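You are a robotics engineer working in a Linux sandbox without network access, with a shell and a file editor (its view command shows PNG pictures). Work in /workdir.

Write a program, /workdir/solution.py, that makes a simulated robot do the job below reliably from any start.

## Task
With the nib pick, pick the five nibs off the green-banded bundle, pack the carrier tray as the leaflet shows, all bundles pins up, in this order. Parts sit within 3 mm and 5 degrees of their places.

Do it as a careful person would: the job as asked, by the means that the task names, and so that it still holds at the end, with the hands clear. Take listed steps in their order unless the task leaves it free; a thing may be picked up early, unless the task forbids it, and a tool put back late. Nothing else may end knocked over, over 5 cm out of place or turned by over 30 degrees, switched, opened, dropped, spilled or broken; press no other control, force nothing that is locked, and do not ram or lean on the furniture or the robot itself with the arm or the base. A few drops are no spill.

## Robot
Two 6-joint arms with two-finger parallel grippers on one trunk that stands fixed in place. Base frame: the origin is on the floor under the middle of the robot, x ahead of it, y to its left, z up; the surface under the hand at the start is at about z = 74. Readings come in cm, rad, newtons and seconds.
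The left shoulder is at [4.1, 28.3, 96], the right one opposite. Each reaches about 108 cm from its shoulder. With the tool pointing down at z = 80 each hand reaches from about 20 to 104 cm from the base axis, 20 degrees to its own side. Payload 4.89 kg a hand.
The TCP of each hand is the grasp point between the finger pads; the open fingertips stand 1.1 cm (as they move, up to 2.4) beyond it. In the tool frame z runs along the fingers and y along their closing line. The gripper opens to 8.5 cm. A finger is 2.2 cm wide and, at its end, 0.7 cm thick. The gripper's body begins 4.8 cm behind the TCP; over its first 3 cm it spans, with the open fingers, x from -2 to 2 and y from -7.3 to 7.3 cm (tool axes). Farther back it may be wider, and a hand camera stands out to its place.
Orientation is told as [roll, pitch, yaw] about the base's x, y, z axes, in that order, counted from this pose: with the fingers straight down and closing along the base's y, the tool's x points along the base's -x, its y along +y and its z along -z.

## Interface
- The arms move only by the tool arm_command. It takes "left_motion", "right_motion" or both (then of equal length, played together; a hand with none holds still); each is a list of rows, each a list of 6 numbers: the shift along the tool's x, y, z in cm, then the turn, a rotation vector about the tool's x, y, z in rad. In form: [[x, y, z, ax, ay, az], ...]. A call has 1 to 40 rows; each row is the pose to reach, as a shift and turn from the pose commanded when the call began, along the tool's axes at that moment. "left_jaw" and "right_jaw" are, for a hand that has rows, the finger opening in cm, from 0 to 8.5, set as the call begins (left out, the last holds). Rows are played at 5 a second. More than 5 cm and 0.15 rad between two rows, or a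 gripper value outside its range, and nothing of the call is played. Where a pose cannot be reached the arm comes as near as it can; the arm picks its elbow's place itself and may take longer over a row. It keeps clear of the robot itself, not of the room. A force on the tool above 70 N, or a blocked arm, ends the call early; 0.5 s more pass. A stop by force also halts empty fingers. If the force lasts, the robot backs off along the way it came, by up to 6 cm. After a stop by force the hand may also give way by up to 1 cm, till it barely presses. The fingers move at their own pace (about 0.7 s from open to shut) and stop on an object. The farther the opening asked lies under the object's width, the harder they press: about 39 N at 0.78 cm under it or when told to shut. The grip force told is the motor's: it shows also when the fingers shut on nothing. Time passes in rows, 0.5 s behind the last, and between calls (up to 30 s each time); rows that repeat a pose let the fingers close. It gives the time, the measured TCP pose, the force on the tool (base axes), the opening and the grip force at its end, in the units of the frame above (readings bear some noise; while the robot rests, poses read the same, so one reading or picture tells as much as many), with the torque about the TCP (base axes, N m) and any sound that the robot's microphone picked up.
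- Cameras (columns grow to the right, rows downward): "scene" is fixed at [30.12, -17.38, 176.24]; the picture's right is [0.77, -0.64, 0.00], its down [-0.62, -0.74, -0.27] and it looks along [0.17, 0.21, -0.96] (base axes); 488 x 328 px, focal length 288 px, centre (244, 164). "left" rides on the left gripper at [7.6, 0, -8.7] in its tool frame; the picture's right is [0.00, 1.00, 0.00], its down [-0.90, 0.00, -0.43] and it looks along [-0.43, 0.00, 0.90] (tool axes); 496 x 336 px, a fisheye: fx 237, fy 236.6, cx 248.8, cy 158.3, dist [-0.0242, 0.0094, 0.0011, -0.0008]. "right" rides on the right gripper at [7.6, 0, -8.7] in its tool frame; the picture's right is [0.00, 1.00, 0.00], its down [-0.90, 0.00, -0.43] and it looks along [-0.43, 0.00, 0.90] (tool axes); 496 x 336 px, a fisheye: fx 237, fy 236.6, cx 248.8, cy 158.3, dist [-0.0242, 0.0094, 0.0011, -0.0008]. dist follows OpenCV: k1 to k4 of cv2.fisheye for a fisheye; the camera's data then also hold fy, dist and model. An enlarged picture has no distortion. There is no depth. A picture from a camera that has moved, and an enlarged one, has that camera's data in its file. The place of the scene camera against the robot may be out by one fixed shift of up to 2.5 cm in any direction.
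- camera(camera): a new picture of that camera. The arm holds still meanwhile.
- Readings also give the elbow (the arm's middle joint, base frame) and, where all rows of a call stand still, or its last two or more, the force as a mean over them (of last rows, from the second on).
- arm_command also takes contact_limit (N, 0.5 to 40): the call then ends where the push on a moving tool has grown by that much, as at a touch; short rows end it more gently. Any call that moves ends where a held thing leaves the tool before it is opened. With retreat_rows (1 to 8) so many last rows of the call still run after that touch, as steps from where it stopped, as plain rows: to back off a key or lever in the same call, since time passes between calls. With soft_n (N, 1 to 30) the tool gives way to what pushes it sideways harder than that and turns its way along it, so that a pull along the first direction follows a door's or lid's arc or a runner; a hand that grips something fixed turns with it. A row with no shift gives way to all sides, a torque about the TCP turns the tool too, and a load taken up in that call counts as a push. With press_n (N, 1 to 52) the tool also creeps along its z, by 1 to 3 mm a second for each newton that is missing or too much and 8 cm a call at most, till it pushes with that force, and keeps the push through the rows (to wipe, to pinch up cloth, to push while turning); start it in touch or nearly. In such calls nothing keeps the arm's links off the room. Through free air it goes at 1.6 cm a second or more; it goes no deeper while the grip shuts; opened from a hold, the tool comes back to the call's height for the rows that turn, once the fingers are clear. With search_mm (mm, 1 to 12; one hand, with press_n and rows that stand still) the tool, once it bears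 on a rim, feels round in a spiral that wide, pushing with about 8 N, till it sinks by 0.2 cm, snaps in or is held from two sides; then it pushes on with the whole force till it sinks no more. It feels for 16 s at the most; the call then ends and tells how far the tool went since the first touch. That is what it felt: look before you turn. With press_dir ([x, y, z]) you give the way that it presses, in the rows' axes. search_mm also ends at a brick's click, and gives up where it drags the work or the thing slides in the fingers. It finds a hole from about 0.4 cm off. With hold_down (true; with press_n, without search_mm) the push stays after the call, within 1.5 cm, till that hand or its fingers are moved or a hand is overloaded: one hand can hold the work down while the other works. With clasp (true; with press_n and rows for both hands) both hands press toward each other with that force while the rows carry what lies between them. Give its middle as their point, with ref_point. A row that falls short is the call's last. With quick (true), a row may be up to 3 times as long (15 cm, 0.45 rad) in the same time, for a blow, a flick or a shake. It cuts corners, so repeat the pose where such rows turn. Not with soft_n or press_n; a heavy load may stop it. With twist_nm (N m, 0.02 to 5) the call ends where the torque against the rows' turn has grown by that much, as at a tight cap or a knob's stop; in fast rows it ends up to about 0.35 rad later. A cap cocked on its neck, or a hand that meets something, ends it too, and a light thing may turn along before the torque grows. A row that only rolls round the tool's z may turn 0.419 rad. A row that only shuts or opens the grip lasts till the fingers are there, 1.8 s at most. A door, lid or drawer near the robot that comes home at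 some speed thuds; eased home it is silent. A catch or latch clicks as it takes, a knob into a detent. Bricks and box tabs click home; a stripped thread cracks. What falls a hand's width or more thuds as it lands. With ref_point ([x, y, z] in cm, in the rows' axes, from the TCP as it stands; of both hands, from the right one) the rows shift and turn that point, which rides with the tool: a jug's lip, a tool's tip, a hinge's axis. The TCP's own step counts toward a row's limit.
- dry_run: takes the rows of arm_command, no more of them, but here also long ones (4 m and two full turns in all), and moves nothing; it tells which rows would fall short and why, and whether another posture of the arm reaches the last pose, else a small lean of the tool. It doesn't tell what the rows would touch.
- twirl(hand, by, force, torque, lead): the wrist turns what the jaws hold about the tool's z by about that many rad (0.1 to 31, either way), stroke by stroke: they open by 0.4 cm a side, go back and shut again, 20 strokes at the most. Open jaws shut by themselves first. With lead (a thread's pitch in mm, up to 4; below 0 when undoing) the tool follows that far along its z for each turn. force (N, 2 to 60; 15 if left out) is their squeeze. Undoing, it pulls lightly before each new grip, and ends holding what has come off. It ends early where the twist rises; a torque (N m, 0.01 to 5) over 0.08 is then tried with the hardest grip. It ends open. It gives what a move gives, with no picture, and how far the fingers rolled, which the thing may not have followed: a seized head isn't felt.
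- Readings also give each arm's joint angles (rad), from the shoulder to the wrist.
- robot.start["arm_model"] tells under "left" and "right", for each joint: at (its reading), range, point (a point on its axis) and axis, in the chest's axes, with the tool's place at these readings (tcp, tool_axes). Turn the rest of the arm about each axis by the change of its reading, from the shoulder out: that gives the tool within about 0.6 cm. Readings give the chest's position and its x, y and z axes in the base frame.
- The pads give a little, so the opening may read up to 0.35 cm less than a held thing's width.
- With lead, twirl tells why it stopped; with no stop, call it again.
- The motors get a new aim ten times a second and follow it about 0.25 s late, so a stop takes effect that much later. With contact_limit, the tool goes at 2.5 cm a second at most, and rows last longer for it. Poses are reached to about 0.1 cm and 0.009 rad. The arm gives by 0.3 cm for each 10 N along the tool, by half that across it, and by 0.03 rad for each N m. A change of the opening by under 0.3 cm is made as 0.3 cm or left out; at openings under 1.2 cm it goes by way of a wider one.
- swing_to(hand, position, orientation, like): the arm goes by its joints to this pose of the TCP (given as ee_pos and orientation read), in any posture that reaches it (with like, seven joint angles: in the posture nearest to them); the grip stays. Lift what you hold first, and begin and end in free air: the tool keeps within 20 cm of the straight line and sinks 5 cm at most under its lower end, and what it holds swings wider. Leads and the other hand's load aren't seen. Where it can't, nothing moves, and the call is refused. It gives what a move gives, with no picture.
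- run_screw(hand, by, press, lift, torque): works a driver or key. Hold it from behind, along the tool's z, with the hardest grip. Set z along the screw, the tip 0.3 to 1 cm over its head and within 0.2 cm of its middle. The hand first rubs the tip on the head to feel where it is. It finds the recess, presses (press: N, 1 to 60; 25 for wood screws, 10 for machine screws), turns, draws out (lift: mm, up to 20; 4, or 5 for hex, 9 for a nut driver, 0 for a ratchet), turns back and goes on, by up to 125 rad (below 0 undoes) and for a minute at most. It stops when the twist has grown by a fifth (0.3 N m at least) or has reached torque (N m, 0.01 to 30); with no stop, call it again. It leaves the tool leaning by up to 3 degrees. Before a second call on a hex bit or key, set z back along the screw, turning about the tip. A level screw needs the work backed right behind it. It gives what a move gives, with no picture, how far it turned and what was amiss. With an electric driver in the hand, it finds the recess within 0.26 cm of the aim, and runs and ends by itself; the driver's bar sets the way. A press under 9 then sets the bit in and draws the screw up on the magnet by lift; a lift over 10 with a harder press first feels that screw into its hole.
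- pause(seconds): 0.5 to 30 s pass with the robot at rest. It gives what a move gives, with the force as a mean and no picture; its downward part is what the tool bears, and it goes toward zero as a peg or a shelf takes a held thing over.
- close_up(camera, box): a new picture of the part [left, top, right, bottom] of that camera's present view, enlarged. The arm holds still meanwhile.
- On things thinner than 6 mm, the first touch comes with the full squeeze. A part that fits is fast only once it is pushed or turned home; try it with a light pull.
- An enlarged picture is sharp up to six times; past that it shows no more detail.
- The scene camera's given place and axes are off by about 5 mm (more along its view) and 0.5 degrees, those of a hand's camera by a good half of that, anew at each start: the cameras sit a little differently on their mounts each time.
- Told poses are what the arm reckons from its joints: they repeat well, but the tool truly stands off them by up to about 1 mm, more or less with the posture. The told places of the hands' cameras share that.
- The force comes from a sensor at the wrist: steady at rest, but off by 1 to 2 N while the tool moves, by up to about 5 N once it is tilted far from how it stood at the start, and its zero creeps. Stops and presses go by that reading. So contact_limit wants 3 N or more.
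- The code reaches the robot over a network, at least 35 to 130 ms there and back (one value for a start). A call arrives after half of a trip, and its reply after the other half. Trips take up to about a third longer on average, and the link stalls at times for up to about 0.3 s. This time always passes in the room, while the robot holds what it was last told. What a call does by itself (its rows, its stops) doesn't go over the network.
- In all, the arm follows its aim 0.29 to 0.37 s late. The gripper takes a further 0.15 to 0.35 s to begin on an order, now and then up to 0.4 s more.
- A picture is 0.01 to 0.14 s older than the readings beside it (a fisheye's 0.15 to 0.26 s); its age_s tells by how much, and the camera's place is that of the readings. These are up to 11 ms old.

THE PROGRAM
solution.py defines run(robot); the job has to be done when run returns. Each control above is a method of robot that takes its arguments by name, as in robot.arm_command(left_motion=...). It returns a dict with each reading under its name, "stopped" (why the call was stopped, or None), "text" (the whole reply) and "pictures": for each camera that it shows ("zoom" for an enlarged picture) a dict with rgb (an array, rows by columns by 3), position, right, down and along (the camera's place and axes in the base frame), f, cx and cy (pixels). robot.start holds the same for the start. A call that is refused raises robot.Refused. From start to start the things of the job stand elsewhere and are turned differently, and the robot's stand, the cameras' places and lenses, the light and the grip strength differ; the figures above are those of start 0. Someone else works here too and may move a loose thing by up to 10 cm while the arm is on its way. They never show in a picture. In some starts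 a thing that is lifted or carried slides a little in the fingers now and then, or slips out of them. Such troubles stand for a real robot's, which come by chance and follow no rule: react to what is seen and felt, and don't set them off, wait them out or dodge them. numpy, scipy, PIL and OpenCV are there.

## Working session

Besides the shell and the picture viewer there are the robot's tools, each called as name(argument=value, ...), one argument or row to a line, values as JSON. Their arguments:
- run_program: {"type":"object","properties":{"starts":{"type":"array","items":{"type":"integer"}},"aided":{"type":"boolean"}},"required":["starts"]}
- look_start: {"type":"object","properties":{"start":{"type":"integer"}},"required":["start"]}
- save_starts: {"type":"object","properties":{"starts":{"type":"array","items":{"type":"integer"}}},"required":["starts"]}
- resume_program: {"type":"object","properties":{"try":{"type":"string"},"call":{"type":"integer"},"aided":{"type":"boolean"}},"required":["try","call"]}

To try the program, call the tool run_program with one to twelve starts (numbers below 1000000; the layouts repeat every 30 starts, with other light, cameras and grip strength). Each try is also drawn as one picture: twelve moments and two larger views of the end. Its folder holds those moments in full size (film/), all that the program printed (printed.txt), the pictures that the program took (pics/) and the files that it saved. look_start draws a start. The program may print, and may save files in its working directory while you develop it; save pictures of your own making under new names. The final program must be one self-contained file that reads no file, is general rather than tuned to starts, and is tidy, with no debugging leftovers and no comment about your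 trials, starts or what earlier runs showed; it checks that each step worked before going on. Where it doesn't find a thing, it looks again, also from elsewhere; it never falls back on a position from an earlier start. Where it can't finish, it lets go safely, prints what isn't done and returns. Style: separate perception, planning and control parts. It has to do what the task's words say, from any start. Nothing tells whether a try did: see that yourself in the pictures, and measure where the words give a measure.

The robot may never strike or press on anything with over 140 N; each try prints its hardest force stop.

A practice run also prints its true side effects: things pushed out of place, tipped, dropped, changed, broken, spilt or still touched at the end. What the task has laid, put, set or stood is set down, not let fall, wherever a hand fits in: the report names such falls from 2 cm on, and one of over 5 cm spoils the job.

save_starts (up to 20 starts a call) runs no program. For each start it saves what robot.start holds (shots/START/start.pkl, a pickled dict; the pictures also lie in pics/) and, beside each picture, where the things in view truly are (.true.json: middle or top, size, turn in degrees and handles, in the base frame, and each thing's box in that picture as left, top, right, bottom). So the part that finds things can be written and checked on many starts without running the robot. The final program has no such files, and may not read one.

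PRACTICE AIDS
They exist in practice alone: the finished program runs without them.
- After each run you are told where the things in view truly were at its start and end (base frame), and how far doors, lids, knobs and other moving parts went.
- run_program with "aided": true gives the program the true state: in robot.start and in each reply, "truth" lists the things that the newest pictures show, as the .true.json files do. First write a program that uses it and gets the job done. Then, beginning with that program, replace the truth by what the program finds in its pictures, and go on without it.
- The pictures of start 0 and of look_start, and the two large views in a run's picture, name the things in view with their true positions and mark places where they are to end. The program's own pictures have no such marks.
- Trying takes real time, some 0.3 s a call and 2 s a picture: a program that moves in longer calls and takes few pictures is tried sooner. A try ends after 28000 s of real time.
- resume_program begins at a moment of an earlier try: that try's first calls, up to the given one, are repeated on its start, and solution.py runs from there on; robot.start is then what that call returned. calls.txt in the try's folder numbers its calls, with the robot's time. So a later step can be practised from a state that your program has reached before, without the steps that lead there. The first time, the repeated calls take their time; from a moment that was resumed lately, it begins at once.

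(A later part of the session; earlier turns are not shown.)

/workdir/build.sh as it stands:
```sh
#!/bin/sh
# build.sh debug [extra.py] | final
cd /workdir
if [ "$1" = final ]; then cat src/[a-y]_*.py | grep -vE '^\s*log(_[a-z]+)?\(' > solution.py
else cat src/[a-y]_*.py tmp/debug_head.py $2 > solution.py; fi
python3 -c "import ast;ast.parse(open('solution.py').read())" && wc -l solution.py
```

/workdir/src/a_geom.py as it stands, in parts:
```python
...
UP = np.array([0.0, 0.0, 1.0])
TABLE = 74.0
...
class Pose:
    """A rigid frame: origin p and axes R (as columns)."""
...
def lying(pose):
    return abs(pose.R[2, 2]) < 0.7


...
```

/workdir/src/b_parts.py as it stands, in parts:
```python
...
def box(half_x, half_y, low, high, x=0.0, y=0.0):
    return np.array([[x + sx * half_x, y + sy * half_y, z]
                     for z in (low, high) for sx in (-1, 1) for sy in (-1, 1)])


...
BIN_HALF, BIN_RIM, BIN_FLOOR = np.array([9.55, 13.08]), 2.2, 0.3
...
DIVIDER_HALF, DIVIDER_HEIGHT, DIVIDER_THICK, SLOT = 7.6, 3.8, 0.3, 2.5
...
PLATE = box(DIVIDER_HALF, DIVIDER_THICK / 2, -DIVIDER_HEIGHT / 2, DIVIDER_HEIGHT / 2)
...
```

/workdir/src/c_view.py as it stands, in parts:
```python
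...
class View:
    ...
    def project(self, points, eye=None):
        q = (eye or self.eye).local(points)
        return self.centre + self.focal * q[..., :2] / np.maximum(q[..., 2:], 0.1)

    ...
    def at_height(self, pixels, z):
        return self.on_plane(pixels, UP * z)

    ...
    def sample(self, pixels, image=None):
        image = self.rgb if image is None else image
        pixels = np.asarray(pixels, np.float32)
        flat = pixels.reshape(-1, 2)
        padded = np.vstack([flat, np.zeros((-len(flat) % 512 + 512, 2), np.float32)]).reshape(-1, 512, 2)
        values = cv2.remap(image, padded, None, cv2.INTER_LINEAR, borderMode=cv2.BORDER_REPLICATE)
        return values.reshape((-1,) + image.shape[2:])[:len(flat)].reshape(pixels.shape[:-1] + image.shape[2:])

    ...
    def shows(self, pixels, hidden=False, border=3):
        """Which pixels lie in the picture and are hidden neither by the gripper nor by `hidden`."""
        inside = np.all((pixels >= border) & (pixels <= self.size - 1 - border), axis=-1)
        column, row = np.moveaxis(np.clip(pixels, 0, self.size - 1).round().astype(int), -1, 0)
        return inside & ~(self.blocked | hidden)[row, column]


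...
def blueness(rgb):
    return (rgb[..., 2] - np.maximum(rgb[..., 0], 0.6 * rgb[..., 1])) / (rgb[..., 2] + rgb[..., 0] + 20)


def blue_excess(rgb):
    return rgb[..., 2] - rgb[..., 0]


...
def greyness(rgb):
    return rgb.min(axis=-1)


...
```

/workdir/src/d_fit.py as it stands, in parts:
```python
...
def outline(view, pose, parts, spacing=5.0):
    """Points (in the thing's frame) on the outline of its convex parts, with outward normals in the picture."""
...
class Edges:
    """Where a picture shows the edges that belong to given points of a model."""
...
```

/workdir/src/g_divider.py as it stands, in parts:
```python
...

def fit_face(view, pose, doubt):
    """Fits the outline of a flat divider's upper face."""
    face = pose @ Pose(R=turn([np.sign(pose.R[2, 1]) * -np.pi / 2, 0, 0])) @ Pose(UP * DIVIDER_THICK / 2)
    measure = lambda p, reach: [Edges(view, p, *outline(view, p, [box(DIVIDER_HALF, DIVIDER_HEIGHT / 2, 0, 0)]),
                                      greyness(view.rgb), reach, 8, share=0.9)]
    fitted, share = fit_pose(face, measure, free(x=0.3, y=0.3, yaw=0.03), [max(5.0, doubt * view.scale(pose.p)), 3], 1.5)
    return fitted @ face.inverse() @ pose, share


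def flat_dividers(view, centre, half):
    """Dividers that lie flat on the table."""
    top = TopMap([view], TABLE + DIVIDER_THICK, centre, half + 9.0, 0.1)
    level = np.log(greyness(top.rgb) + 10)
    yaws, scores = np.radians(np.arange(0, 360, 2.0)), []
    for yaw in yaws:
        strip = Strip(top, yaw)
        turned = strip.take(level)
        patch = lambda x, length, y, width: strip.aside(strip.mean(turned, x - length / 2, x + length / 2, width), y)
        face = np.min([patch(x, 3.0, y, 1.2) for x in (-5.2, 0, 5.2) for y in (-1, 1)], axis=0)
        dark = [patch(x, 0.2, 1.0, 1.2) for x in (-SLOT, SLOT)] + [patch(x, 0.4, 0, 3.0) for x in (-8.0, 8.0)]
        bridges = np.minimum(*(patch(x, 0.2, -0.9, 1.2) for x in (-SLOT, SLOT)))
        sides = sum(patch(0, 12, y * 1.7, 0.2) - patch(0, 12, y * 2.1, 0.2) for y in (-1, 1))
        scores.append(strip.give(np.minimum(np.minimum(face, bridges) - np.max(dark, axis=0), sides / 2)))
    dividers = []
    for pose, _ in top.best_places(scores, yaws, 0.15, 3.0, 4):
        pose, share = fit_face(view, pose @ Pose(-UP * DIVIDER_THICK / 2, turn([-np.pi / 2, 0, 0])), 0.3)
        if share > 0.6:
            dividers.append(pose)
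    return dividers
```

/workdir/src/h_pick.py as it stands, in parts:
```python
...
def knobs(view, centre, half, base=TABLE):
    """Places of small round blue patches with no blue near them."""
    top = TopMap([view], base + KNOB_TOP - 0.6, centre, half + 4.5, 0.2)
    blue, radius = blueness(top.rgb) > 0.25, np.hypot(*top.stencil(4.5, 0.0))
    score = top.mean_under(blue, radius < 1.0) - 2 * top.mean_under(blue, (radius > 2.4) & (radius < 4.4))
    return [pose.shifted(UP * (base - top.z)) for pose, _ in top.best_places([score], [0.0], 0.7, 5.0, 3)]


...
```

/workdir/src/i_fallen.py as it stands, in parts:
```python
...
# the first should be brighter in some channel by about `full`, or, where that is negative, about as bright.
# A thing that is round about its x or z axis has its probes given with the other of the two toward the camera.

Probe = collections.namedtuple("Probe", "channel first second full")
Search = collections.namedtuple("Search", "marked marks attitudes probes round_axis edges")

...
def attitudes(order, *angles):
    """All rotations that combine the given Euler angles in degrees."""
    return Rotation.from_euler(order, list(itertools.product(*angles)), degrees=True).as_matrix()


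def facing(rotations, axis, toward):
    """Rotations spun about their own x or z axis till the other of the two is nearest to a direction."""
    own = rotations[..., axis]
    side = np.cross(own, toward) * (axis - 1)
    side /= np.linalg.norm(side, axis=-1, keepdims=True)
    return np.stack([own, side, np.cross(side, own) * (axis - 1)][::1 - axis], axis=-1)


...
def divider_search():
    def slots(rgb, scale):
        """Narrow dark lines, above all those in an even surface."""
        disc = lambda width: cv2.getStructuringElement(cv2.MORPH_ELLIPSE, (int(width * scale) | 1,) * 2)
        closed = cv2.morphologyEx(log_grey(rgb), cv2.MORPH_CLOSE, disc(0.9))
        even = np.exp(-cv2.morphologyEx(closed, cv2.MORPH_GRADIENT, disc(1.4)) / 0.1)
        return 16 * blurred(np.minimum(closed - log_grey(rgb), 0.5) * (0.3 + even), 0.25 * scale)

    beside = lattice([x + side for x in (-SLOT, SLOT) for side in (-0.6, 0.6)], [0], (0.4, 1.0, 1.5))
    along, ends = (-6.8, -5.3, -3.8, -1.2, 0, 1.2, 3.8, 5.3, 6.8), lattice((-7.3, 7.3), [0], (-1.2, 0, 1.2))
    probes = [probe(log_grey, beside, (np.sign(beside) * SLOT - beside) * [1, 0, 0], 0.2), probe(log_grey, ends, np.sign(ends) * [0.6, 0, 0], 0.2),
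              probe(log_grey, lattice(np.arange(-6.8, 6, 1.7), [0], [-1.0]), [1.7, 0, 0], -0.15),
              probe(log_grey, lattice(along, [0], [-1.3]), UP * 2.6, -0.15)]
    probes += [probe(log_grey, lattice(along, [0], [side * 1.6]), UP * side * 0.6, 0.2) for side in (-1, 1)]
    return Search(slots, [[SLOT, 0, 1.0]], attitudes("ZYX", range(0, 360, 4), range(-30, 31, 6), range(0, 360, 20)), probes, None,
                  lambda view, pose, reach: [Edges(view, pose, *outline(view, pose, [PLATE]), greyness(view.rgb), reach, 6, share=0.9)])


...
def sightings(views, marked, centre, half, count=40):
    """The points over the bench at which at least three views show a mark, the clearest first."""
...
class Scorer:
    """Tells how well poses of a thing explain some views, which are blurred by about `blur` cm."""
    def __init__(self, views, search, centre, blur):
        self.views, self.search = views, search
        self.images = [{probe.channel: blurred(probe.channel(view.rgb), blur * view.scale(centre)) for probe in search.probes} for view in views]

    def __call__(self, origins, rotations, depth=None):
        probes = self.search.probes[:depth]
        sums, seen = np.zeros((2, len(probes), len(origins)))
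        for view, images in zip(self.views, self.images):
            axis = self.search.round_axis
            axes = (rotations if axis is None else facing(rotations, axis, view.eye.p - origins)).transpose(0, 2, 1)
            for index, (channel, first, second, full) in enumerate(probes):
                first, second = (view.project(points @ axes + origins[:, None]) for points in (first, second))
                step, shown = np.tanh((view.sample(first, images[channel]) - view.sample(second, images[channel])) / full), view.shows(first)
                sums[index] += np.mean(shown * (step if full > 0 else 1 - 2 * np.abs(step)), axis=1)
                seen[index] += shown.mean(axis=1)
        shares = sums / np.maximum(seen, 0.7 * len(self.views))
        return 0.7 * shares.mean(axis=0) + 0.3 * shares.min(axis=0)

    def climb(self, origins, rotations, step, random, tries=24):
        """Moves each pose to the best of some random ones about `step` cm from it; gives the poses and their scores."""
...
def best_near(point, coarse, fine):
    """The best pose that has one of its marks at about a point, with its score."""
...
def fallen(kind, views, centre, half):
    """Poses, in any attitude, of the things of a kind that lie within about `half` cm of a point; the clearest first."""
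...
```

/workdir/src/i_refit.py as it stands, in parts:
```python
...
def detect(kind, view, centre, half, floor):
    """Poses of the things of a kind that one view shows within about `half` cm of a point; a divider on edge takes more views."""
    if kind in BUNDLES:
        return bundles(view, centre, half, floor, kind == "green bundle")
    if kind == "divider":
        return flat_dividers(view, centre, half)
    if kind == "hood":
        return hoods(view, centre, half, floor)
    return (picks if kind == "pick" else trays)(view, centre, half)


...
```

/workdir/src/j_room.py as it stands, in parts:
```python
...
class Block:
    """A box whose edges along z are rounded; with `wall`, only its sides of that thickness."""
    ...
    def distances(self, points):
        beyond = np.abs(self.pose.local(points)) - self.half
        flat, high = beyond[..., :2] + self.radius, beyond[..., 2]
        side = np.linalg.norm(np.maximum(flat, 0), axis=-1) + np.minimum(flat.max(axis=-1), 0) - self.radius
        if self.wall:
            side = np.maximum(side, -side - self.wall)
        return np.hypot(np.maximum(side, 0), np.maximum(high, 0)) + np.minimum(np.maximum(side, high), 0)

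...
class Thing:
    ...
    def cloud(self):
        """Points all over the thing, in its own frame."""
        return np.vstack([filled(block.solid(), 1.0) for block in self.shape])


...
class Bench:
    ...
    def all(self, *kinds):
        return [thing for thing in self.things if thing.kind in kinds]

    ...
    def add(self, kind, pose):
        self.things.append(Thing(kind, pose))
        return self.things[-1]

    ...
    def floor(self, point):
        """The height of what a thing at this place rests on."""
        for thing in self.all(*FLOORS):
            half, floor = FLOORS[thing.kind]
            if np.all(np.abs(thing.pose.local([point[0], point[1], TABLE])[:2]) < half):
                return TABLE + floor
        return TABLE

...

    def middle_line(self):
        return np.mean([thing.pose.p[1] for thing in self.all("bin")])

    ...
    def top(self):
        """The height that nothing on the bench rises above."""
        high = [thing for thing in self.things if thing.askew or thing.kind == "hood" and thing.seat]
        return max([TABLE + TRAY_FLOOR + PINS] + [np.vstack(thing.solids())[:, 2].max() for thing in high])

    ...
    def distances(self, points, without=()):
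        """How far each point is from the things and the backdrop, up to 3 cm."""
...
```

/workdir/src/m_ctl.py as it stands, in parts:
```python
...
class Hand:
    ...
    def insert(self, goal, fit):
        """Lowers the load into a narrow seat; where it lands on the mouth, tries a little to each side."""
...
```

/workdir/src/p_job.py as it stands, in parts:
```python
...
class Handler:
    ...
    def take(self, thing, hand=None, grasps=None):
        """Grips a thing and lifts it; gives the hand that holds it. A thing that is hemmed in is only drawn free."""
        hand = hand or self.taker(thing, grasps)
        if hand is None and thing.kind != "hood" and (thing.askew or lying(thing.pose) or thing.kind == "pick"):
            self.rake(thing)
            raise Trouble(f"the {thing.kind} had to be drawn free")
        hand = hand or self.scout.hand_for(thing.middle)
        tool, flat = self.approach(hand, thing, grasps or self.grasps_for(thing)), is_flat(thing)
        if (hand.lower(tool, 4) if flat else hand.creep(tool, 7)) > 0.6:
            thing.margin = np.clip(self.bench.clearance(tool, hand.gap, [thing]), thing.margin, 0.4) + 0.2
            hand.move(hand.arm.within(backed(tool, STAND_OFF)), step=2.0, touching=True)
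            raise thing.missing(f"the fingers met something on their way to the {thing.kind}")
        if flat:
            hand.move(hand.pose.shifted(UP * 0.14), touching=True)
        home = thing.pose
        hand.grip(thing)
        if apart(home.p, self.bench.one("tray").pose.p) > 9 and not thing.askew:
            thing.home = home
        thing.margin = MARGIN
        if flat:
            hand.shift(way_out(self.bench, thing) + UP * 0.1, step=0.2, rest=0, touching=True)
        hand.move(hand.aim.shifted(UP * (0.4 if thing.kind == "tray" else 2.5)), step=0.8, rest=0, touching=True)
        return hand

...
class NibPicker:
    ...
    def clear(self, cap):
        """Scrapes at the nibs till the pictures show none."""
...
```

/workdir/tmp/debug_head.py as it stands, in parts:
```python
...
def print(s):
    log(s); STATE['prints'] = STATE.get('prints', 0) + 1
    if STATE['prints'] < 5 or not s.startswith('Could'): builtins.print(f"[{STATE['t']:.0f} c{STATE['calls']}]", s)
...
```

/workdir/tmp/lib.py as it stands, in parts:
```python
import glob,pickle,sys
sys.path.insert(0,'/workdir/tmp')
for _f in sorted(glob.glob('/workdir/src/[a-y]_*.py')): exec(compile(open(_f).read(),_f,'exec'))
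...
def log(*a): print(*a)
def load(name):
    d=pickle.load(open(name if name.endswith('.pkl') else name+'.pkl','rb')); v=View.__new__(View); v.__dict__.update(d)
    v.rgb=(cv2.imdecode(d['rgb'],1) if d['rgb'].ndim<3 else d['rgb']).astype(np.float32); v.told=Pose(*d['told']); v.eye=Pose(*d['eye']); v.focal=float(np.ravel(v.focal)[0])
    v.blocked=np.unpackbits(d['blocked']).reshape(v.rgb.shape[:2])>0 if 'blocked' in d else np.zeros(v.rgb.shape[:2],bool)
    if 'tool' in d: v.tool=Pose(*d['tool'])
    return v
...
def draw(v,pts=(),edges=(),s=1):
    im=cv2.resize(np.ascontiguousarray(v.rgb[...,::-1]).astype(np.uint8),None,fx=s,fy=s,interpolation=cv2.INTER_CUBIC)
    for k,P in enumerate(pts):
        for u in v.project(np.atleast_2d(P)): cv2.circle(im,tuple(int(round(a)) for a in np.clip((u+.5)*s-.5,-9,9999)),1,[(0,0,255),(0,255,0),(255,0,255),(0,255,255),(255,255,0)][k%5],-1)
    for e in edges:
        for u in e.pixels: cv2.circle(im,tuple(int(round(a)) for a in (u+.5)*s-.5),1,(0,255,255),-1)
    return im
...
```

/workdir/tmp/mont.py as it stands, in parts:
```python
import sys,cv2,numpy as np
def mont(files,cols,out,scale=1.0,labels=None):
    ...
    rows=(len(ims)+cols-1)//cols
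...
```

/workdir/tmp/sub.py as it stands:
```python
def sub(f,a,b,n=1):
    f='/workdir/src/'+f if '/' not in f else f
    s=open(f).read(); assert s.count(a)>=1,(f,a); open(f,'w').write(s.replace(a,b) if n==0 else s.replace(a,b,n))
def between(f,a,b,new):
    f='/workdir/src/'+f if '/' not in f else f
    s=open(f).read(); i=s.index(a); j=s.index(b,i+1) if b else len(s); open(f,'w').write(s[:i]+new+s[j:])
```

```bash
cd /workdir && cat > tmp/f2.py <<'EOF'
from lib import *
import re,os
sets=[];seen=set()
for f in sorted(glob.glob('runs/0[234]*/log.txt')):
    d=os.path.dirname(f)
    if int(d[5:8])<25: continue
    L=open(f).read().split('\n'); bad=False
    for l in L:
        bad|='Could not' in l
        m=re.match(r'\[\d+ c\d+ v(\d+)\] looked for divider \[([^\]]*)\]',l)
        if m and bad:
            n=int(m[1]); pt=np.array(m[2].split(),float)
            if not any(x.startswith(l.split(']')[0]+'] round') for x in L) or not os.path.exists(f'{d}/v{n-3:03d}.pkl'): continue
            T={}
            for k in range(n-3,n+1):
                for t in pickle.load(open(f'{d}/v{k:03d}.pkl','rb'))['truth']:
                    if t['name']=='slotted divider': T[tuple(np.round(t['centre']))]=t
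            T=list(T.values())
            F=[t for t in T if min(t['tilt'],180-t['tilt'])>14 and np.abs(np.array(t['centre'])-pt)[:2].max()<9]
            key=(d,tuple(tuple(np.round(np.array(t['centre'])/2)) for t in F))
            if key in seen: continue
            seen.add(key); sets.append((d,n,pt,T,F))
pickle.dump(sets,open('tmp/fsets.pkl','wb'))
for i,(d,n,pt,T,F) in enumerate(sets): print(i,d[5:],n,[(t['centre'],t['tilt']) for t in F])
EOF
python3 tmp/f2.py
```

```text
0 025_start30 82 []
1 025_start31 67 [([77.0, 20.1, 75.9], 93)]
2 025_start34 65 []
3 025_start39 82 []
4 025_start43 74 [([81.9, 3.0, 76.8], 88)]
5 025_start43 78 []
6 025_start48 71 [([76.4, 19.5, 76.0], 90)]
7 025_start48 75 []
8 025_start51 89 [([70.2, 23.6, 75.9], 90)]
9 025_start51 93 []
10 025_start52 87 [([81.3, 23.3, 75.9], 98)]
11 025_start52 91 []
12 025_start52 101 [([80.7, 24.9, 75.9], 89)]
13 025_start57 87 []
14 025_start58 68 [([82.5, 13.4, 76.9], 95)]
15 025_start58 72 []
16 025_start58 85 [([80.7, 19.5, 75.3], 94)]
17 027_start111 67 []
18 027_start112 67 [([89.2, 32.5, 75.3], 53)]
19 028_start112 4 [([89.2, 32.5, 75.3], 53)]
20 028_start112 12 []
21 028_start112 21 [([85.5, 43.4, 74.1], 90)]
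22 030_start216 70 []
23 030_start223 58 []
24 030_start224 78 []
25 030_start229 59 [([101.0, 26.3, 74.1], 90)]
26 030_start229 85 []
27 031_start216 88 [([103.2, 24.1, 74.1], 90)]
28 031_start216 92 []
29 031_start223 72 []
30 031_start234 60 []
31 032_start216 9 []
32 034_start216 8 [([100.5, 39.4, 74.1], 90)]
33 034_start216 12 [([95.1, 38.8, 74.1], 90)]
34 035_start229 8 [([105.1, 41.8, 74.1], 90)]
35 035_start229 12 [([98.8, 45.9, 74.1], 90)]
36 037_start224 4 []
37 037_start224 80 [([71.2, 8.7, 79.4], 159)]
38 038_start224 4 []
39 040_start122 36 [([80.6, 14.9, 76.5], 90)]
40 040_start122 40 []
41 040_start122 57 [([85.2, 31.3, 75.4], 72)]
42 040_start122 81 [([92.7, 18.4, 75.9], 90)]
43 040_start122 89 [([80.7, -2.8, 78.5], 90)]
44 040_start122 93 [([80.9, -3.5, 78.4], 92)]
45 040_start125 36 [([79.5, 33.9, 75.6], 143)]
46 040_start125 49 [([79.4, 33.8, 75.6], 143), ([79.5, 32.4, 75.8], 143)]
47 040_start125 53 []
48 040_start126 35 [([81.9, 16.3, 76.2], 75)]
49 040_start126 39 []
50 040_start126 54 [([91.5, 17.2, 75.7], 84)]
51 040_start126 58 [([90.5, 17.8, 75.8], 83)]
52 040_start127 33 []
53 040_start127 41 [([76.4, 8.2, 74.1], 90)]
54 040_start128 35 [([76.0, 17.1, 76.5], 90)]
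55 040_start128 39 []
56 040_start128 49 [([81.2, 16.4, 75.4], 116)]
57 040_start133 40 [([88.8, 31.4, 75.9], 90)]
58 040_start133 44 []
59 040_start133 54 [([94.5, 23.0, 75.9], 89)]
60 040_start133 58 [([93.6, 22.1, 75.7], 89)]
61 040_start133 72 [([100.1, 27.0, 75.4], 90)]
62 040_start137 35 [([85.2, 9.9, 78.5], 22)]
63 040_start137 47 []
64 040_start137 61 [([82.9, 8.4, 77.2], 86)]
65 040_start137 75 [([88.2, 14.4, 76.0], 90)]
66 040_start137 89 [([93.6, 18.9, 75.9], 90)]
67 040_start139 42 [([95.4, 18.5, 75.6], 36)]
68 040_start140 35 [([64.3, 10.4, 76.5], 90)]
69 040_start140 39 []
70 040_start140 49 [([66.1, 5.8, 74.1], 90)]
71 040_start143 33 [([62.1, 7.7, 76.4], 87)]
72 040_start143 37 []
73 040_start143 42 [([68.1, -7.8, 74.5], 90)]
74 040_start143 46 [([65.2, -11.2, 74.6], 90)]
75 040_start143 50 [([63.4, -15.1, 74.6], 90)]
76 040_start146 50 []
77 040_start148 39 [([77.3, 24.4, 75.9], 90)]
78 040_start148 43 []
79 040_start148 68 [([84.1, 22.9, 75.8], 89)]
80 040_start148 82 [([88.7, 18.3, 74.1], 90)]
```

```bash
cd /workdir && cat > tmp/f3.py <<'EOF'
import sys; sys.path.insert(0,'tmp')
import lib; from lib import *
import time
S=pickle.load(open('tmp/fsets.pkl','rb')); M=[]
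lib.log=lambda *a:M.append(a)
idx=eval(sys.argv[1])
for i in idx:
    d,n,pt,T,F=S[i]; V=[load(f'{d}/v{k:03d}') for k in range(n-3,n+1)]; M.clear(); t0=time.time()
    R=fallen('divider',V,pt,12); out=[]; done=[]
    for _,_,p,tilt,sc,sh in sorted([m for m in M if m[0]=='fallen'],key=lambda m:-m[4]-m[5]):
        if any(np.linalg.norm(p-q)<.5 for q in done): continue
        done.append(p); t=min(T,key=lambda t:np.linalg.norm(p-t['centre'])) if T else dict(centre=p*0,tilt=0)
        e=np.linalg.norm(p-t['centre']); out.append(f"{'ok' if e<.6 and abs(tilt-t['tilt'])<12 else 'BAD'}(e{e:.1f} t{tilt:.0f}/{t['tilt']} {sc}+{sh})")
    print(i,d[5:],[t['tilt'] for t in F],*out[:4],round(time.time()-t0),flush=True)
EOF
(python3 tmp/f3.py "range(0,81,2)" > tmp/f3_old0.txt &  python3 tmp/f3.py "range(1,81,2)" > tmp/f3_old1.txt & sleep 20; echo started) 
python3 - <<'EOF'
import sys; sys.path.insert(0,'/workdir/tmp')
from sub import *
sub('src/g_divider.py','''def fit_face(view, pose, doubt):''','''def plate_edges(view, pose, plate, reach, least):
    """The outline of a divider, but for the parts that a bin or the tray hides."""
    points, normals = outline(view, pose, [plate])
    bare = ~is_blue(view.sample(view.project(pose(points)) - normals * reach))
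    return Edges(view, pose, points[bare], normals[bare], greyness(view.rgb), reach, least, share=0.9)


def fit_face(view, pose, doubt):''')
sub('src/g_divider.py','''    measure = lambda p, reach: [Edges(view, p, *outline(view, p, [box(DIVIDER_HALF, DIVIDER_HEIGHT / 2, 0, 0)]),
                                      greyness(view.rgb), reach, 8, share=0.9)]
''','''    measure = lambda p, reach: [plate_edges(view, p, box(DIVIDER_HALF, DIVIDER_HEIGHT / 2, 0, 0), reach, 8)]
''')
sub('src/g_divider.py','''def flat_dividers(view, centre, half):
    """Dividers that lie flat on the table."""''','''def flat_dividers(view, centre, half, floor):
    """Dividers that lie flat on a floor."""''')
sub('src/g_divider.py','''        pose, share = fit_face(view, pose @ Pose(-UP''','''        pose.p = view.at_height(view.project(pose.p), floor(pose.p) + DIVIDER_THICK)
        pose, share = fit_face(view, pose @ Pose(-UP''')
sub('src/i_refit.py','flat_dividers(view, centre, half)','flat_dividers(view, centre, half, floor)')
sub('src/c_view.py','''def blue_excess(rgb):''','''def is_blue(rgb):
    return blueness(rgb) > 0.25


def blue_excess(rgb):''')
sub('src/h_pick.py','blueness(top.rgb) > 0.25, np.hypot','is_blue(top.rgb), np.hypot')
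sub('src/i_fallen.py','''Search = collections.namedtuple("Search", "marked marks attitudes probes round_axis edges")''',
'''Search = collections.namedtuple("Search", "marked marks attitudes probes round_axis edges thin", defaults=[False])''')
sub('src/i_fallen.py','''# A thing that is round about''','''# A thin thing may lie partly under the lip of a bin, and shows nothing to a view along its faces.
# A thing that is round about''')
sub('src/i_fallen.py','''lambda view, pose, reach: [Edges(view, pose, *outline(view, pose, [PLATE]), greyness(view.rgb), reach, 6, share=0.9)])''',
'''lambda view, pose, reach: [plate_edges(view, pose, PLATE, reach, 6)], thin=True)''')
sub('src/i_fallen.py','''for probe in search.probes} for view in views]
''','''for probe in search.probes} for view in views]
        self.covers = [search.thin and is_blue(view.rgb) for view in views]
''')
sub('src/i_fallen.py','''        for view, images in zip(self.views, self.images):
            axis = self.search.round_axis
            axes = (rotations if axis is None else facing(rotations, axis, view.eye.p - origins)).transpose(0, 2, 1)
''','''        for view, images, cover in zip(self.views, self.images, self.covers):
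            axis, toward = self.search.round_axis, view.eye.p - origins
            axes = (rotations if axis is None else facing(rotations, axis, toward)).transpose(0, 2, 1)
            broad = np.abs(np.sum(axes[:, 1] * toward, axis=1)) >= 0.25 * self.search.thin * np.linalg.norm(toward, axis=1)
''')
sub('src/i_fallen.py','''                step, shown = np.tanh((view.sample(first, images[channel]) - view.sample(second, images[channel])) / full), view.shows(first)
''','''                step = np.tanh((view.sample(first, images[channel]) - view.sample(second, images[channel])) / full)
                shown = broad[:, None] & view.shows(first, cover) & (full > 0 or view.shows(second, cover))
''')
EOF
grep -n "blueness(" src/*.py
```

```text
started
src/c_view.py:83:def blueness(rgb):
src/c_view.py:88:    return blueness(rgb) > 0.25
src/e_blue.py:78:    blue = blueness(top.rgb) > 0.25
src/e_blue.py:103:        grey, neutral = greyness(top.rgb), top.seen & (blueness(top.rgb) < 0.2) & (top.points[..., 0] > front)
src/e_blue.py:132:    white = inside & (blueness(view.rgb) < 0.12) & (grey > 1.25 * np.median(grey[around] if around.any() else grey))
src/g_divider.py:105:        if share > 0.5 and depths and np.median(blueness(colours)) < 0.15:
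src/i_fallen.py:58:    blue = lambda rgb: np.clip(blueness(rgb), 0, 0.5)
```

```bash
cd /workdir && sleep 570; cat tmp/f3_old?.txt | wc -l
```

```text
66
```

```bash
cd /workdir && sed -i 's/    blue = blueness(top.rgb) > 0.25/    blue = is_blue(top.rgb)/' src/e_blue.py; sleep 150; cat tmp/f3_old?.txt | wc -l; (python3 tmp/f3.py "[53,56,70,45,46,67]" > tmp/a.txt & python3 tmp/f3.py "[62,37,73,41,18,60]" > tmp/b.txt; wait); cat tmp/a.txt tmp/b.txt; echo OLD; sort -n tmp/f3_old?.txt | cut -c1-170 | awk 'NF>4'
```

```text
81
53 040_start127 [90] 19
56 040_start128 [116] ok(e0.1 t117/116 0.6+0.82) 20
70 040_start140 [90] 18
45 040_start125 [143] ok(e0.2 t145/143 0.53+0.82) 18
46 040_start125 [143, 143] 19
67 040_start139 [36] 19
62 040_start137 [22] BAD(e5.3 t22/22 0.52+0.8) 19
37 037_start224 [159] 19
73 040_start143 [90] ok(e0.2 t89/90 0.6+0.95) 19
41 040_start122 [72] ok(e0.2 t74/72 0.86+0.94) 19
18 027_start112 [53] ok(e0.1 t53/53 0.67+0.95) 19
60 040_start133 [89] ok(e0.1 t87/89 0.88+0.95) 20
OLD
1 025_start31 [93] ok(e0.1 t92/93 0.67+0.74) 18
4 025_start43 [88] ok(e0.2 t89/88 0.69+0.96) 17
7 025_start48 [] ok(e0.1 t92/90 0.79+0.83) 18
8 025_start51 [90] ok(e0.1 t91/90 0.77+0.84) 18
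10 025_start52 [98] ok(e0.1 t101/98 0.82+0.86) 18
12 025_start52 [89] ok(e0.5 t81/89 0.6+0.6) 18
14 025_start58 [95] ok(e0.0 t95/95 0.88+0.95) 18
16 025_start58 [94] ok(e0.1 t91/94 0.67+0.8) 18
18 027_start112 [53] ok(e0.1 t53/53 0.67+0.95) 18
19 028_start112 [53] ok(e0.1 t54/53 0.54+0.95) 18
21 028_start112 [90] ok(e0.2 t89/90 0.84+0.92) 18
26 030_start229 [] ok(e0.4 t79/90 0.53+0.57) 17
27 031_start216 [90] ok(e0.1 t93/90 0.75+0.95) 17
32 034_start216 [90] ok(e0.1 t93/90 0.88+0.95) 18
33 034_start216 [90] ok(e0.1 t93/90 0.82+0.93) 18
34 035_start229 [90] ok(e0.2 t87/90 0.92+0.95) BAD(e5.2 t87/90 0.5+0.56) 18
35 035_start229 [90] ok(e0.2 t87/90 0.87+0.95) 17
39 040_start122 [90] ok(e0.1 t90/90 0.88+0.94) 17
41 040_start122 [72] ok(e0.2 t74/72 0.86+0.94) 17
42 040_start122 [90] ok(e0.1 t93/90 0.89+0.94) 19
43 040_start122 [90] ok(e0.1 t90/90 0.94+0.94) 18
44 040_start122 [92] ok(e0.0 t91/92 0.91+0.94) 19
45 040_start125 [143] ok(e0.2 t145/143 0.51+0.82) 18
46 040_start125 [143, 143] 18
48 040_start126 [75] ok(e0.1 t77/75 0.69+0.83) 18
50 040_start126 [84] ok(e0.0 t82/84 0.82+0.93) 18
51 040_start126 [83] ok(e0.1 t80/83 0.73+0.91) 18
54 040_start128 [90] ok(e0.1 t90/90 0.92+0.94) 18
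57 040_start133 [90] ok(e0.4 t86/90 0.81+0.83) 17
59 040_start133 [89] ok(e0.1 t86/89 0.83+0.94) 18
60 040_start133 [89] ok(e0.1 t87/89 0.88+0.95) 18
61 040_start133 [90] ok(e0.1 t88/90 0.87+0.95) 17
63 040_start137 [] ok(e0.0 t22/22 0.55+0.93) 17
64 040_start137 [86] ok(e0.1 t86/86 0.76+0.84) 18
65 040_start137 [90] ok(e0.1 t92/90 0.76+0.88) 18
66 040_start137 [90] ok(e0.1 t93/90 0.82+0.94) 21
68 040_start140 [90] ok(e0.1 t90/90 0.85+0.94) 17
71 040_start143 [87] ok(e0.1 t86/87 0.58+0.93) 18
73 040_start143 [90] ok(e0.2 t89/90 0.6+0.92) 17
74 040_start143 [90] ok(e0.1 t90/90 0.59+0.91) 17
75 040_start143 [90] ok(e0.1 t90/90 0.58+0.91) 17
77 040_start148 [90] ok(e0.2 t89/90 0.78+0.75) 18
79 040_start148 [89] ok(e0.2 t86/89 0.82+0.92) 19
80 040_start148 [90] ok(e0.2 t87/90 0.83+0.95) 18
```

```bash
cd /workdir && cat > tmp/f4.py <<'EOF'
import sys; sys.path.insert(0,'tmp')
import lib; from lib import *
S=pickle.load(open('tmp/fsets.pkl','rb')); lib.log=lambda *a:None
se=divider_search(); ims=[]
for i in eval(sys.argv[1]):
    d,n,pt,T,F=S[i]; V=[load(f'{d}/v{k:03d}') for k in range(n-3,n+1)]
    coarse,fine=Scorer(V,se,pt,.25),Scorer(V,se,pt,.08); P=sightings(V,se.marked,pt,12)
    for t in F:
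        R=attitudes('ZYX',[t['yaw']+k+j for k in (0,180) for j in range(-10,11,2)],range(-20,21,2),range(0,360,4)); R=R[np.abs(np.degrees(np.arccos(R[:,2,2]))-t['tilt'])<3]
        O=np.tile(t['centre'],(len(R),1)); sc=fine(O,R); k=np.argsort(-sc)[:4]; O,R=O[k],R[k]; rng=np.random.default_rng(0)
        for _ in range(4): O,R,sc=fine.climb(O,R,.1,rng,100)
        k=sc.argmax(); p=Pose(O[k],R[k]); per=[]
        for q in se.probes:
            fine.search=se._replace(probes=[q]); per.append(fine(O[k:k+1],R[k:k+1])[0])
        fine.search=se
        dist=np.min([np.linalg.norm(P-p([s*SLOT,0,1]),axis=1) for s in (-1,1)],axis=0); j=dist.argmin()
        b=best_near(P[j],coarse,fine)
        print(i,t['tilt'],(p.p-t['centre']).round(1),round(sc[k],2),np.round(per,2),'sighting',j,dist[j].round(2),'best',(b[0].p-p.p).round(1),round(b[1],2))
        ims+=[cv2.resize(draw(v,[p(np.vstack([q.first for q in se.probes]))]),(380,380),interpolation=cv2.INTER_AREA) for v in V]
cv2.imwrite('tmp/o.png',np.vstack([np.hstack(ims[i:i+4]) for i in range(0,len(ims),4)]))
EOF
python3 tmp/f4.py "[53,70,73,71,67,46,45,6,25,62,37,56,19,12]"
```

```text
53 90 [ 0.  -0.1  0.2] 0.39 [ 0.98  0.96  0.36 -0.24  0.93  0.99] sighting 1 0.68 best [-0.2  0.2  0.1] 0.37
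70 90 [ 0.  -0.1  0.1] 0.32 [ 0.83  1.    0.36 -0.36  1.    0.83] sighting 38 0.2 best [ 0.3 -0.1 -0. ] 0.32
73 90 [0.2 0.3 0. ] 0.6 [0.9  0.99 0.26 0.35 0.94 1.  ] sighting 0 0.44 best [-0.1  0.1  0.1] 0.6
71 87 [-0.1  0.1 -0.1] 0.59 [1.   0.96 0.38 0.23 0.98 0.9 ] sighting 4 0.37 best [0.  0.  0.1] 0.58
67 36 [0.2 0.  0.1] 0.42 [ 0.92  0.92  0.91 -0.26  0.91  0.83] sighting 31 0.37 best [-0.3  0.3  0.5] 0.49
46 143 [-0.1  0.1  0.3] 0.13 [ 0.06 -0.04  0.79 -0.09  0.3   0.35] sighting 14 1.76 best [-0.  -1.3  0.3] 0.41
46 143 [-0.2 -0.   0.2] 0.42 [0.62 0.77 0.85 0.18 0.34 0.41] sighting 14 0.48 best [-0.   0.1  0.2] 0.41
45 143 [-0.3  0.1  0.4] 0.48 [0.41 0.88 0.85 0.18 0.97 0.36] sighting 1 0.34 best [-0.  -0.1  0.3] 0.53
6 90 [-0.  -0.1  0.2] 0.27 [0.36 0.36 0.32 0.25 0.19 0.36] sighting 25 6.15 best [ 5.8 -1.5 -1.9] 0.18
25 90 [0.2 0.1 0.1] 0.48 [ 1.    0.98  0.78 -0.11  1.    0.75] sighting 5 0.21 best [-0.  0.  0.] 0.48
62 22 [-0.1  0.1  0.2] 0.42 [0.89 0.42 0.53 0.13 0.87 0.45] sighting 22 0.44 best [-0.1 -4.9  1.7] 0.52
37 159 [-0.  -0.2 -0.1] 0.28 [ 0.69  0.71  0.51 -0.11  0.32  0.59] sighting 37 3.04 best [ 2.7  4.5 -0.5] 0.19
56 116 [ 0.2  0.  -0. ] 0.6 [0.99 0.83 0.78 0.33 0.93 0.42] sighting 1 0.74 best [-0.  -0.   0.1] 0.6
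19 53 [ 0.  -0.1  0.2] 0.55 [1.   0.99 0.72 0.07 0.97 0.77] sighting 9 0.65 best [-0. -0.  0.] 0.54
12 89 [ 0.2 -0.1  0.1] 0.53 [0.9  0.63 0.86 0.91 0.28 0.27] sighting 0 0.4 best [-0.1  0.   0.5] 0.6/workdir/tmp/f4.py:9: RuntimeWarning: invalid value encountered in arccos
  R=attitudes('ZYX',[t['yaw']+k+j for k in (0,180) for j in range(-10,11,2)],range(-20,21,2),range(0,360,4)); R=R[np.abs(np.degrees(np.arccos(R[:,2,2]))-t['tilt'])<3]
```

```bash
cd /workdir && sed -i 's/\[1.7, 0, 0\], -0.15)/[1.7, 0, 0], -0.25)/; s/UP \* 2.6, -0.15)/UP * 2.6, -0.45)/' src/i_fallen.py && grep -n "\-0.25)\|-0.45)" src/i_fallen.py; (python3 tmp/f3.py "range(0,81,2)" > tmp/f3_new0.txt &  python3 tmp/f3.py "range(1,81,2)" > tmp/f3_new1.txt & wait); sort -n tmp/f3_new?.txt | cut -c1-200 | awk 'NF>4 || $3!="[]"'
```

```text
87:              probe(log_grey, lattice(np.arange(-6.8, 6, 1.7), [0], [-1.0]), [1.7, 0, 0], -0.25),
88:              probe(log_grey, lattice(along, [0], [-1.3]), UP * 2.6, -0.45)]
Still running in the background as job /tmp/bash_jobs.1000/9304edb54dd4 (pid 8808).
```

```bash
cd /workdir && sort -n tmp/f3_new?.txt | cut -c1-200 | awk 'NF>4 || $3!="[]"' | sed 's/_start/:/; s/ [0-9]*$//'
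```

```text
1 025:31 [93] ok(e0.1 t92/93 0.71+0.74)
4 025:43 [88] ok(e0.2 t89/88 0.81+0.98) BAD(e4.8 t89/0 0.57+0.67)
6 025:48 [90]
7 025:48 [] ok(e0.1 t92/90 0.8+0.83)
8 025:51 [90] ok(e0.1 t91/90 0.79+0.85) BAD(e5.3 t91/90 0.52+0.57)
10 025:52 [98] ok(e0.1 t101/98 0.84+0.86)
12 025:52 [89] ok(e0.5 t81/89 0.62+0.59) BAD(e13.2 t2/89 0.51+0.51)
14 025:58 [95] ok(e0.0 t95/95 0.94+0.95)
16 025:58 [94] ok(e0.1 t91/94 0.71+0.8)
18 027:112 [53] ok(e0.1 t53/53 0.86+0.95) BAD(e5.4 t53/53 0.51+0.57)
19 028:112 [53] ok(e0.1 t54/53 0.81+0.95)
21 028:112 [90] ok(e0.2 t89/90 0.91+0.92)
23 030:223 [] BAD(e3.2 t87/0 0.52+0.36)
25 030:229 [90] ok(e0.2 t87/90 0.77+0.87) BAD(e15.9 t170/90 0.52+0.39) BAD(e17.2 t23/90 0.52+0.32)
26 030:229 [] ok(e0.2 t87/90 0.67+0.77)
27 031:216 [90] ok(e0.1 t93/90 0.89+0.95)
32 034:216 [90] ok(e0.1 t93/90 0.95+0.95)
33 034:216 [90] ok(e0.1 t93/90 0.9+0.93)
34 035:229 [90] ok(e0.2 t87/90 0.97+0.95)
35 035:229 [90] ok(e0.2 t87/90 0.95+0.95)
37 037:224 [159]
39 040:122 [90] ok(e0.1 t90/90 0.94+0.95) BAD(e5.3 t90/90 0.51+0.7) BAD(e6.7 t97/90 0.51+0.41) BAD(e5.4 t92/90 0.57+0.32)
41 040:122 [72] ok(e0.2 t74/72 0.95+0.94)
42 040:122 [90] ok(e0.1 t93/90 0.9+0.94)
43 040:122 [90] ok(e0.1 t90/90 0.97+0.95)
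44 040:122 [92] ok(e0.0 t91/92 0.95+0.95) BAD(e1.8 t155/92 0.53+0.52)
45 040:125 [143] ok(e0.2 t145/143 0.75+0.81) BAD(e8.5 t93/143 0.5+0.38)
46 040:125 [143, 143] ok(e0.4 t142/143 0.66+0.69)
47 040:125 [] ok(e0.2 t142/143 0.67+0.7)
48 040:126 [75] ok(e0.1 t77/75 0.75+0.84) BAD(e5.3 t76/75 0.56+0.8) BAD(e0.8 t105/75 0.57+0.67)
50 040:126 [84] ok(e0.0 t82/84 0.92+0.93)
51 040:126 [83] ok(e0.1 t80/83 0.86+0.91)
52 040:127 [] BAD(e0.8 t67/90 0.62+0.78)
53 040:127 [90] ok(e0.1 t91/90 0.69+0.95)
54 040:128 [90] ok(e0.1 t90/90 0.95+0.96) BAD(e4.1 t91/90 0.57+0.29) BAD(e4.3 t52/90 0.5+0.28)
56 040:128 [116] ok(e0.1 t117/116 0.68+0.82)
57 040:133 [90] ok(e0.4 t86/90 0.84+0.83)
59 040:133 [89] ok(e0.1 t86/89 0.92+0.94)
60 040:133 [89] ok(e0.1 t87/89 0.92+0.95)
61 040:133 [90] ok(e0.1 t88/90 0.94+0.95)
62 040:137 [22] BAD(e5.3 t22/22 0.61+0.8)
63 040:137 [] ok(e0.0 t22/22 0.79+0.93)
64 040:137 [86] ok(e0.1 t86/86 0.89+0.92)
65 040:137 [90] ok(e0.1 t92/90 0.8+0.88)
66 040:137 [90] ok(e0.1 t93/90 0.89+0.94)
67 040:139 [36] ok(e0.1 t37/36 0.72+0.96)
68 040:140 [90] ok(e0.1 t90/90 0.94+0.97) BAD(e5.3 t89/90 0.69+0.83) BAD(e3.6 t85/0 0.55+0.48)
70 040:140 [90] ok(e0.1 t89/90 0.55+0.97)
71 040:143 [87] ok(e0.1 t86/87 0.78+0.95) BAD(e7.3 t102/87 0.51+0.29)
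73 040:143 [90] ok(e0.2 t89/90 0.75+0.95) BAD(e5.3 t89/90 0.57+0.66) BAD(e5.3 t90/90 0.55+0.64)
74 040:143 [90] ok(e0.1 t90/90 0.74+0.95) BAD(e5.3 t90/90 0.53+0.64) BAD(e5.3 t90/90 0.54+0.63)
75 040:143 [90] ok(e0.1 t90/90 0.74+0.95) BAD(e5.3 t90/90 0.55+0.64) BAD(e5.3 t90/90 0.53+0.65)
77 040:148 [90] ok(e0.2 t89/90 0.8+0.75) BAD(e10.4 t101/90 0.56+0.48) BAD(e10.7 t103/90 0.53+0.49)
79 040:148 [89] ok(e0.2 t86/89 0.87+0.92)
80 040:148 [90] ok(e0.2 t87/90 0.91+0.95)
```

```bash
cd /workdir && python3 - <<'EOF'
import sys; sys.path.insert(0,'/workdir/tmp')
from sub import *
sub('src/j_room.py','''    def middle_line(self):''','''    def overhung(self, thing):
        """Whether a thing reaches from the table well under the lip of a bin."""
        points = thing.pose(thing.cloud())
        low = points[points[:, 2] < TABLE + 1.5]
        outside = [Block(other.pose, (*BIN_HALF, 5.0), 2.9).distances(low) for other in self.all("bin")]
        return any(np.any(distances < -0.4) and np.any(distances > 0) for distances in outside)

    def middle_line(self):''')
sub('src/p_job.py','''        if hand is None and thing.kind != "hood" and (thing.askew or lying(thing.pose) or thing.kind == "pick"):
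''','''        hemmed_in = hand is None or thing.askew and self.bench.overhung(thing)
        if hemmed_in and thing.kind != "hood" and (thing.askew or lying(thing.pose) or thing.kind == "pick"):
''')
EOF
cat resume.sh tmp/x1.py; for s in 127 140 128 139 143 125; do echo $s; grep -n "slipped" runs/040_start$s/log.txt | cut -c1-100; done
```

```text
#!/bin/sh
# resume.sh RUN CALL [experiment.py]
cd /workdir; ./build.sh debug $3
python3 - $1 $2 <<'P'
import sys,pickle,base64
f=open(f'runs/{sys.argv[1]}/states.pkl','rb')
while True:
    n,b=pickle.load(f)
    if n==int(sys.argv[2]): break
open('solution.py','a').write(f"\nSAVED = {base64.b64encode(b)!r}\n")
P
def experiment(job):
    steps = job.steps()[2:3]; job.steps = lambda: steps; STATE['job'] = None; job.ATTEMPTS = 5; job.run()
127
24:[152 c72 v29] Could not yet fit the dividers: the divider slipped out of the left hand.
140
32:[179 c87 v31] Could not yet fit the dividers: the divider slipped out of the left hand.
69:[380 c153 v45] Could not yet fit the dividers: the divider slipped out of the left hand.
128
32:[182 c85 v31] Could not yet fit the dividers: the divider slipped out of the left hand.
69:[400 c152 v45] Could not yet fit the dividers: the divider slipped out of the left hand.
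139
54:[233 c107 v38] Could not yet fit the dividers: the divider slipped out of the left hand.
143
24:[152 c74 v29] Could not yet fit the dividers: the divider slipped out of the left hand.
48:[315 c118 v38] Could not yet fit the dividers: the divider slipped out of the right hand.
125
38:[216 c100 v32] Could not yet fit the dividers: the divider slipped out of the left hand.
74:[392 c143 v45] Could not yet fit the dividers: the divider slipped out of the left hand.
```

```bash
cd /workdir && ./build.sh debug tmp/dropd.py; cat tmp/brief.sh
```

```text
3035 solution.py
#!/bin/sh
# brief.sh RUN : the main events of a run
for d in /workdir/runs/$1*; do echo "== $d"; grep -E "STEP|Could|  at |lowered|misfit|set down|tray goal|pressed|done|fell short|ound|slipped" $d/log.txt | sed -E 's/ +/ /g; s/^\[([0-9]+) c([0-9]+) v([0-9]+)\] (lowered|misfit|set down|pressed)/\4/; s/set down ([a-z ]+)\[[^]]*\]/down \1/; s/lowered /L /; s/misfit [a-z ]+/m/; s/(bundle|divider) //; s/joints allow.*//' | cut -c1-170 | awk '{ if ($0 ~ /^\[/) printf "\n%s ", $0; else printf "%s; ", $0 }'; echo; done
```

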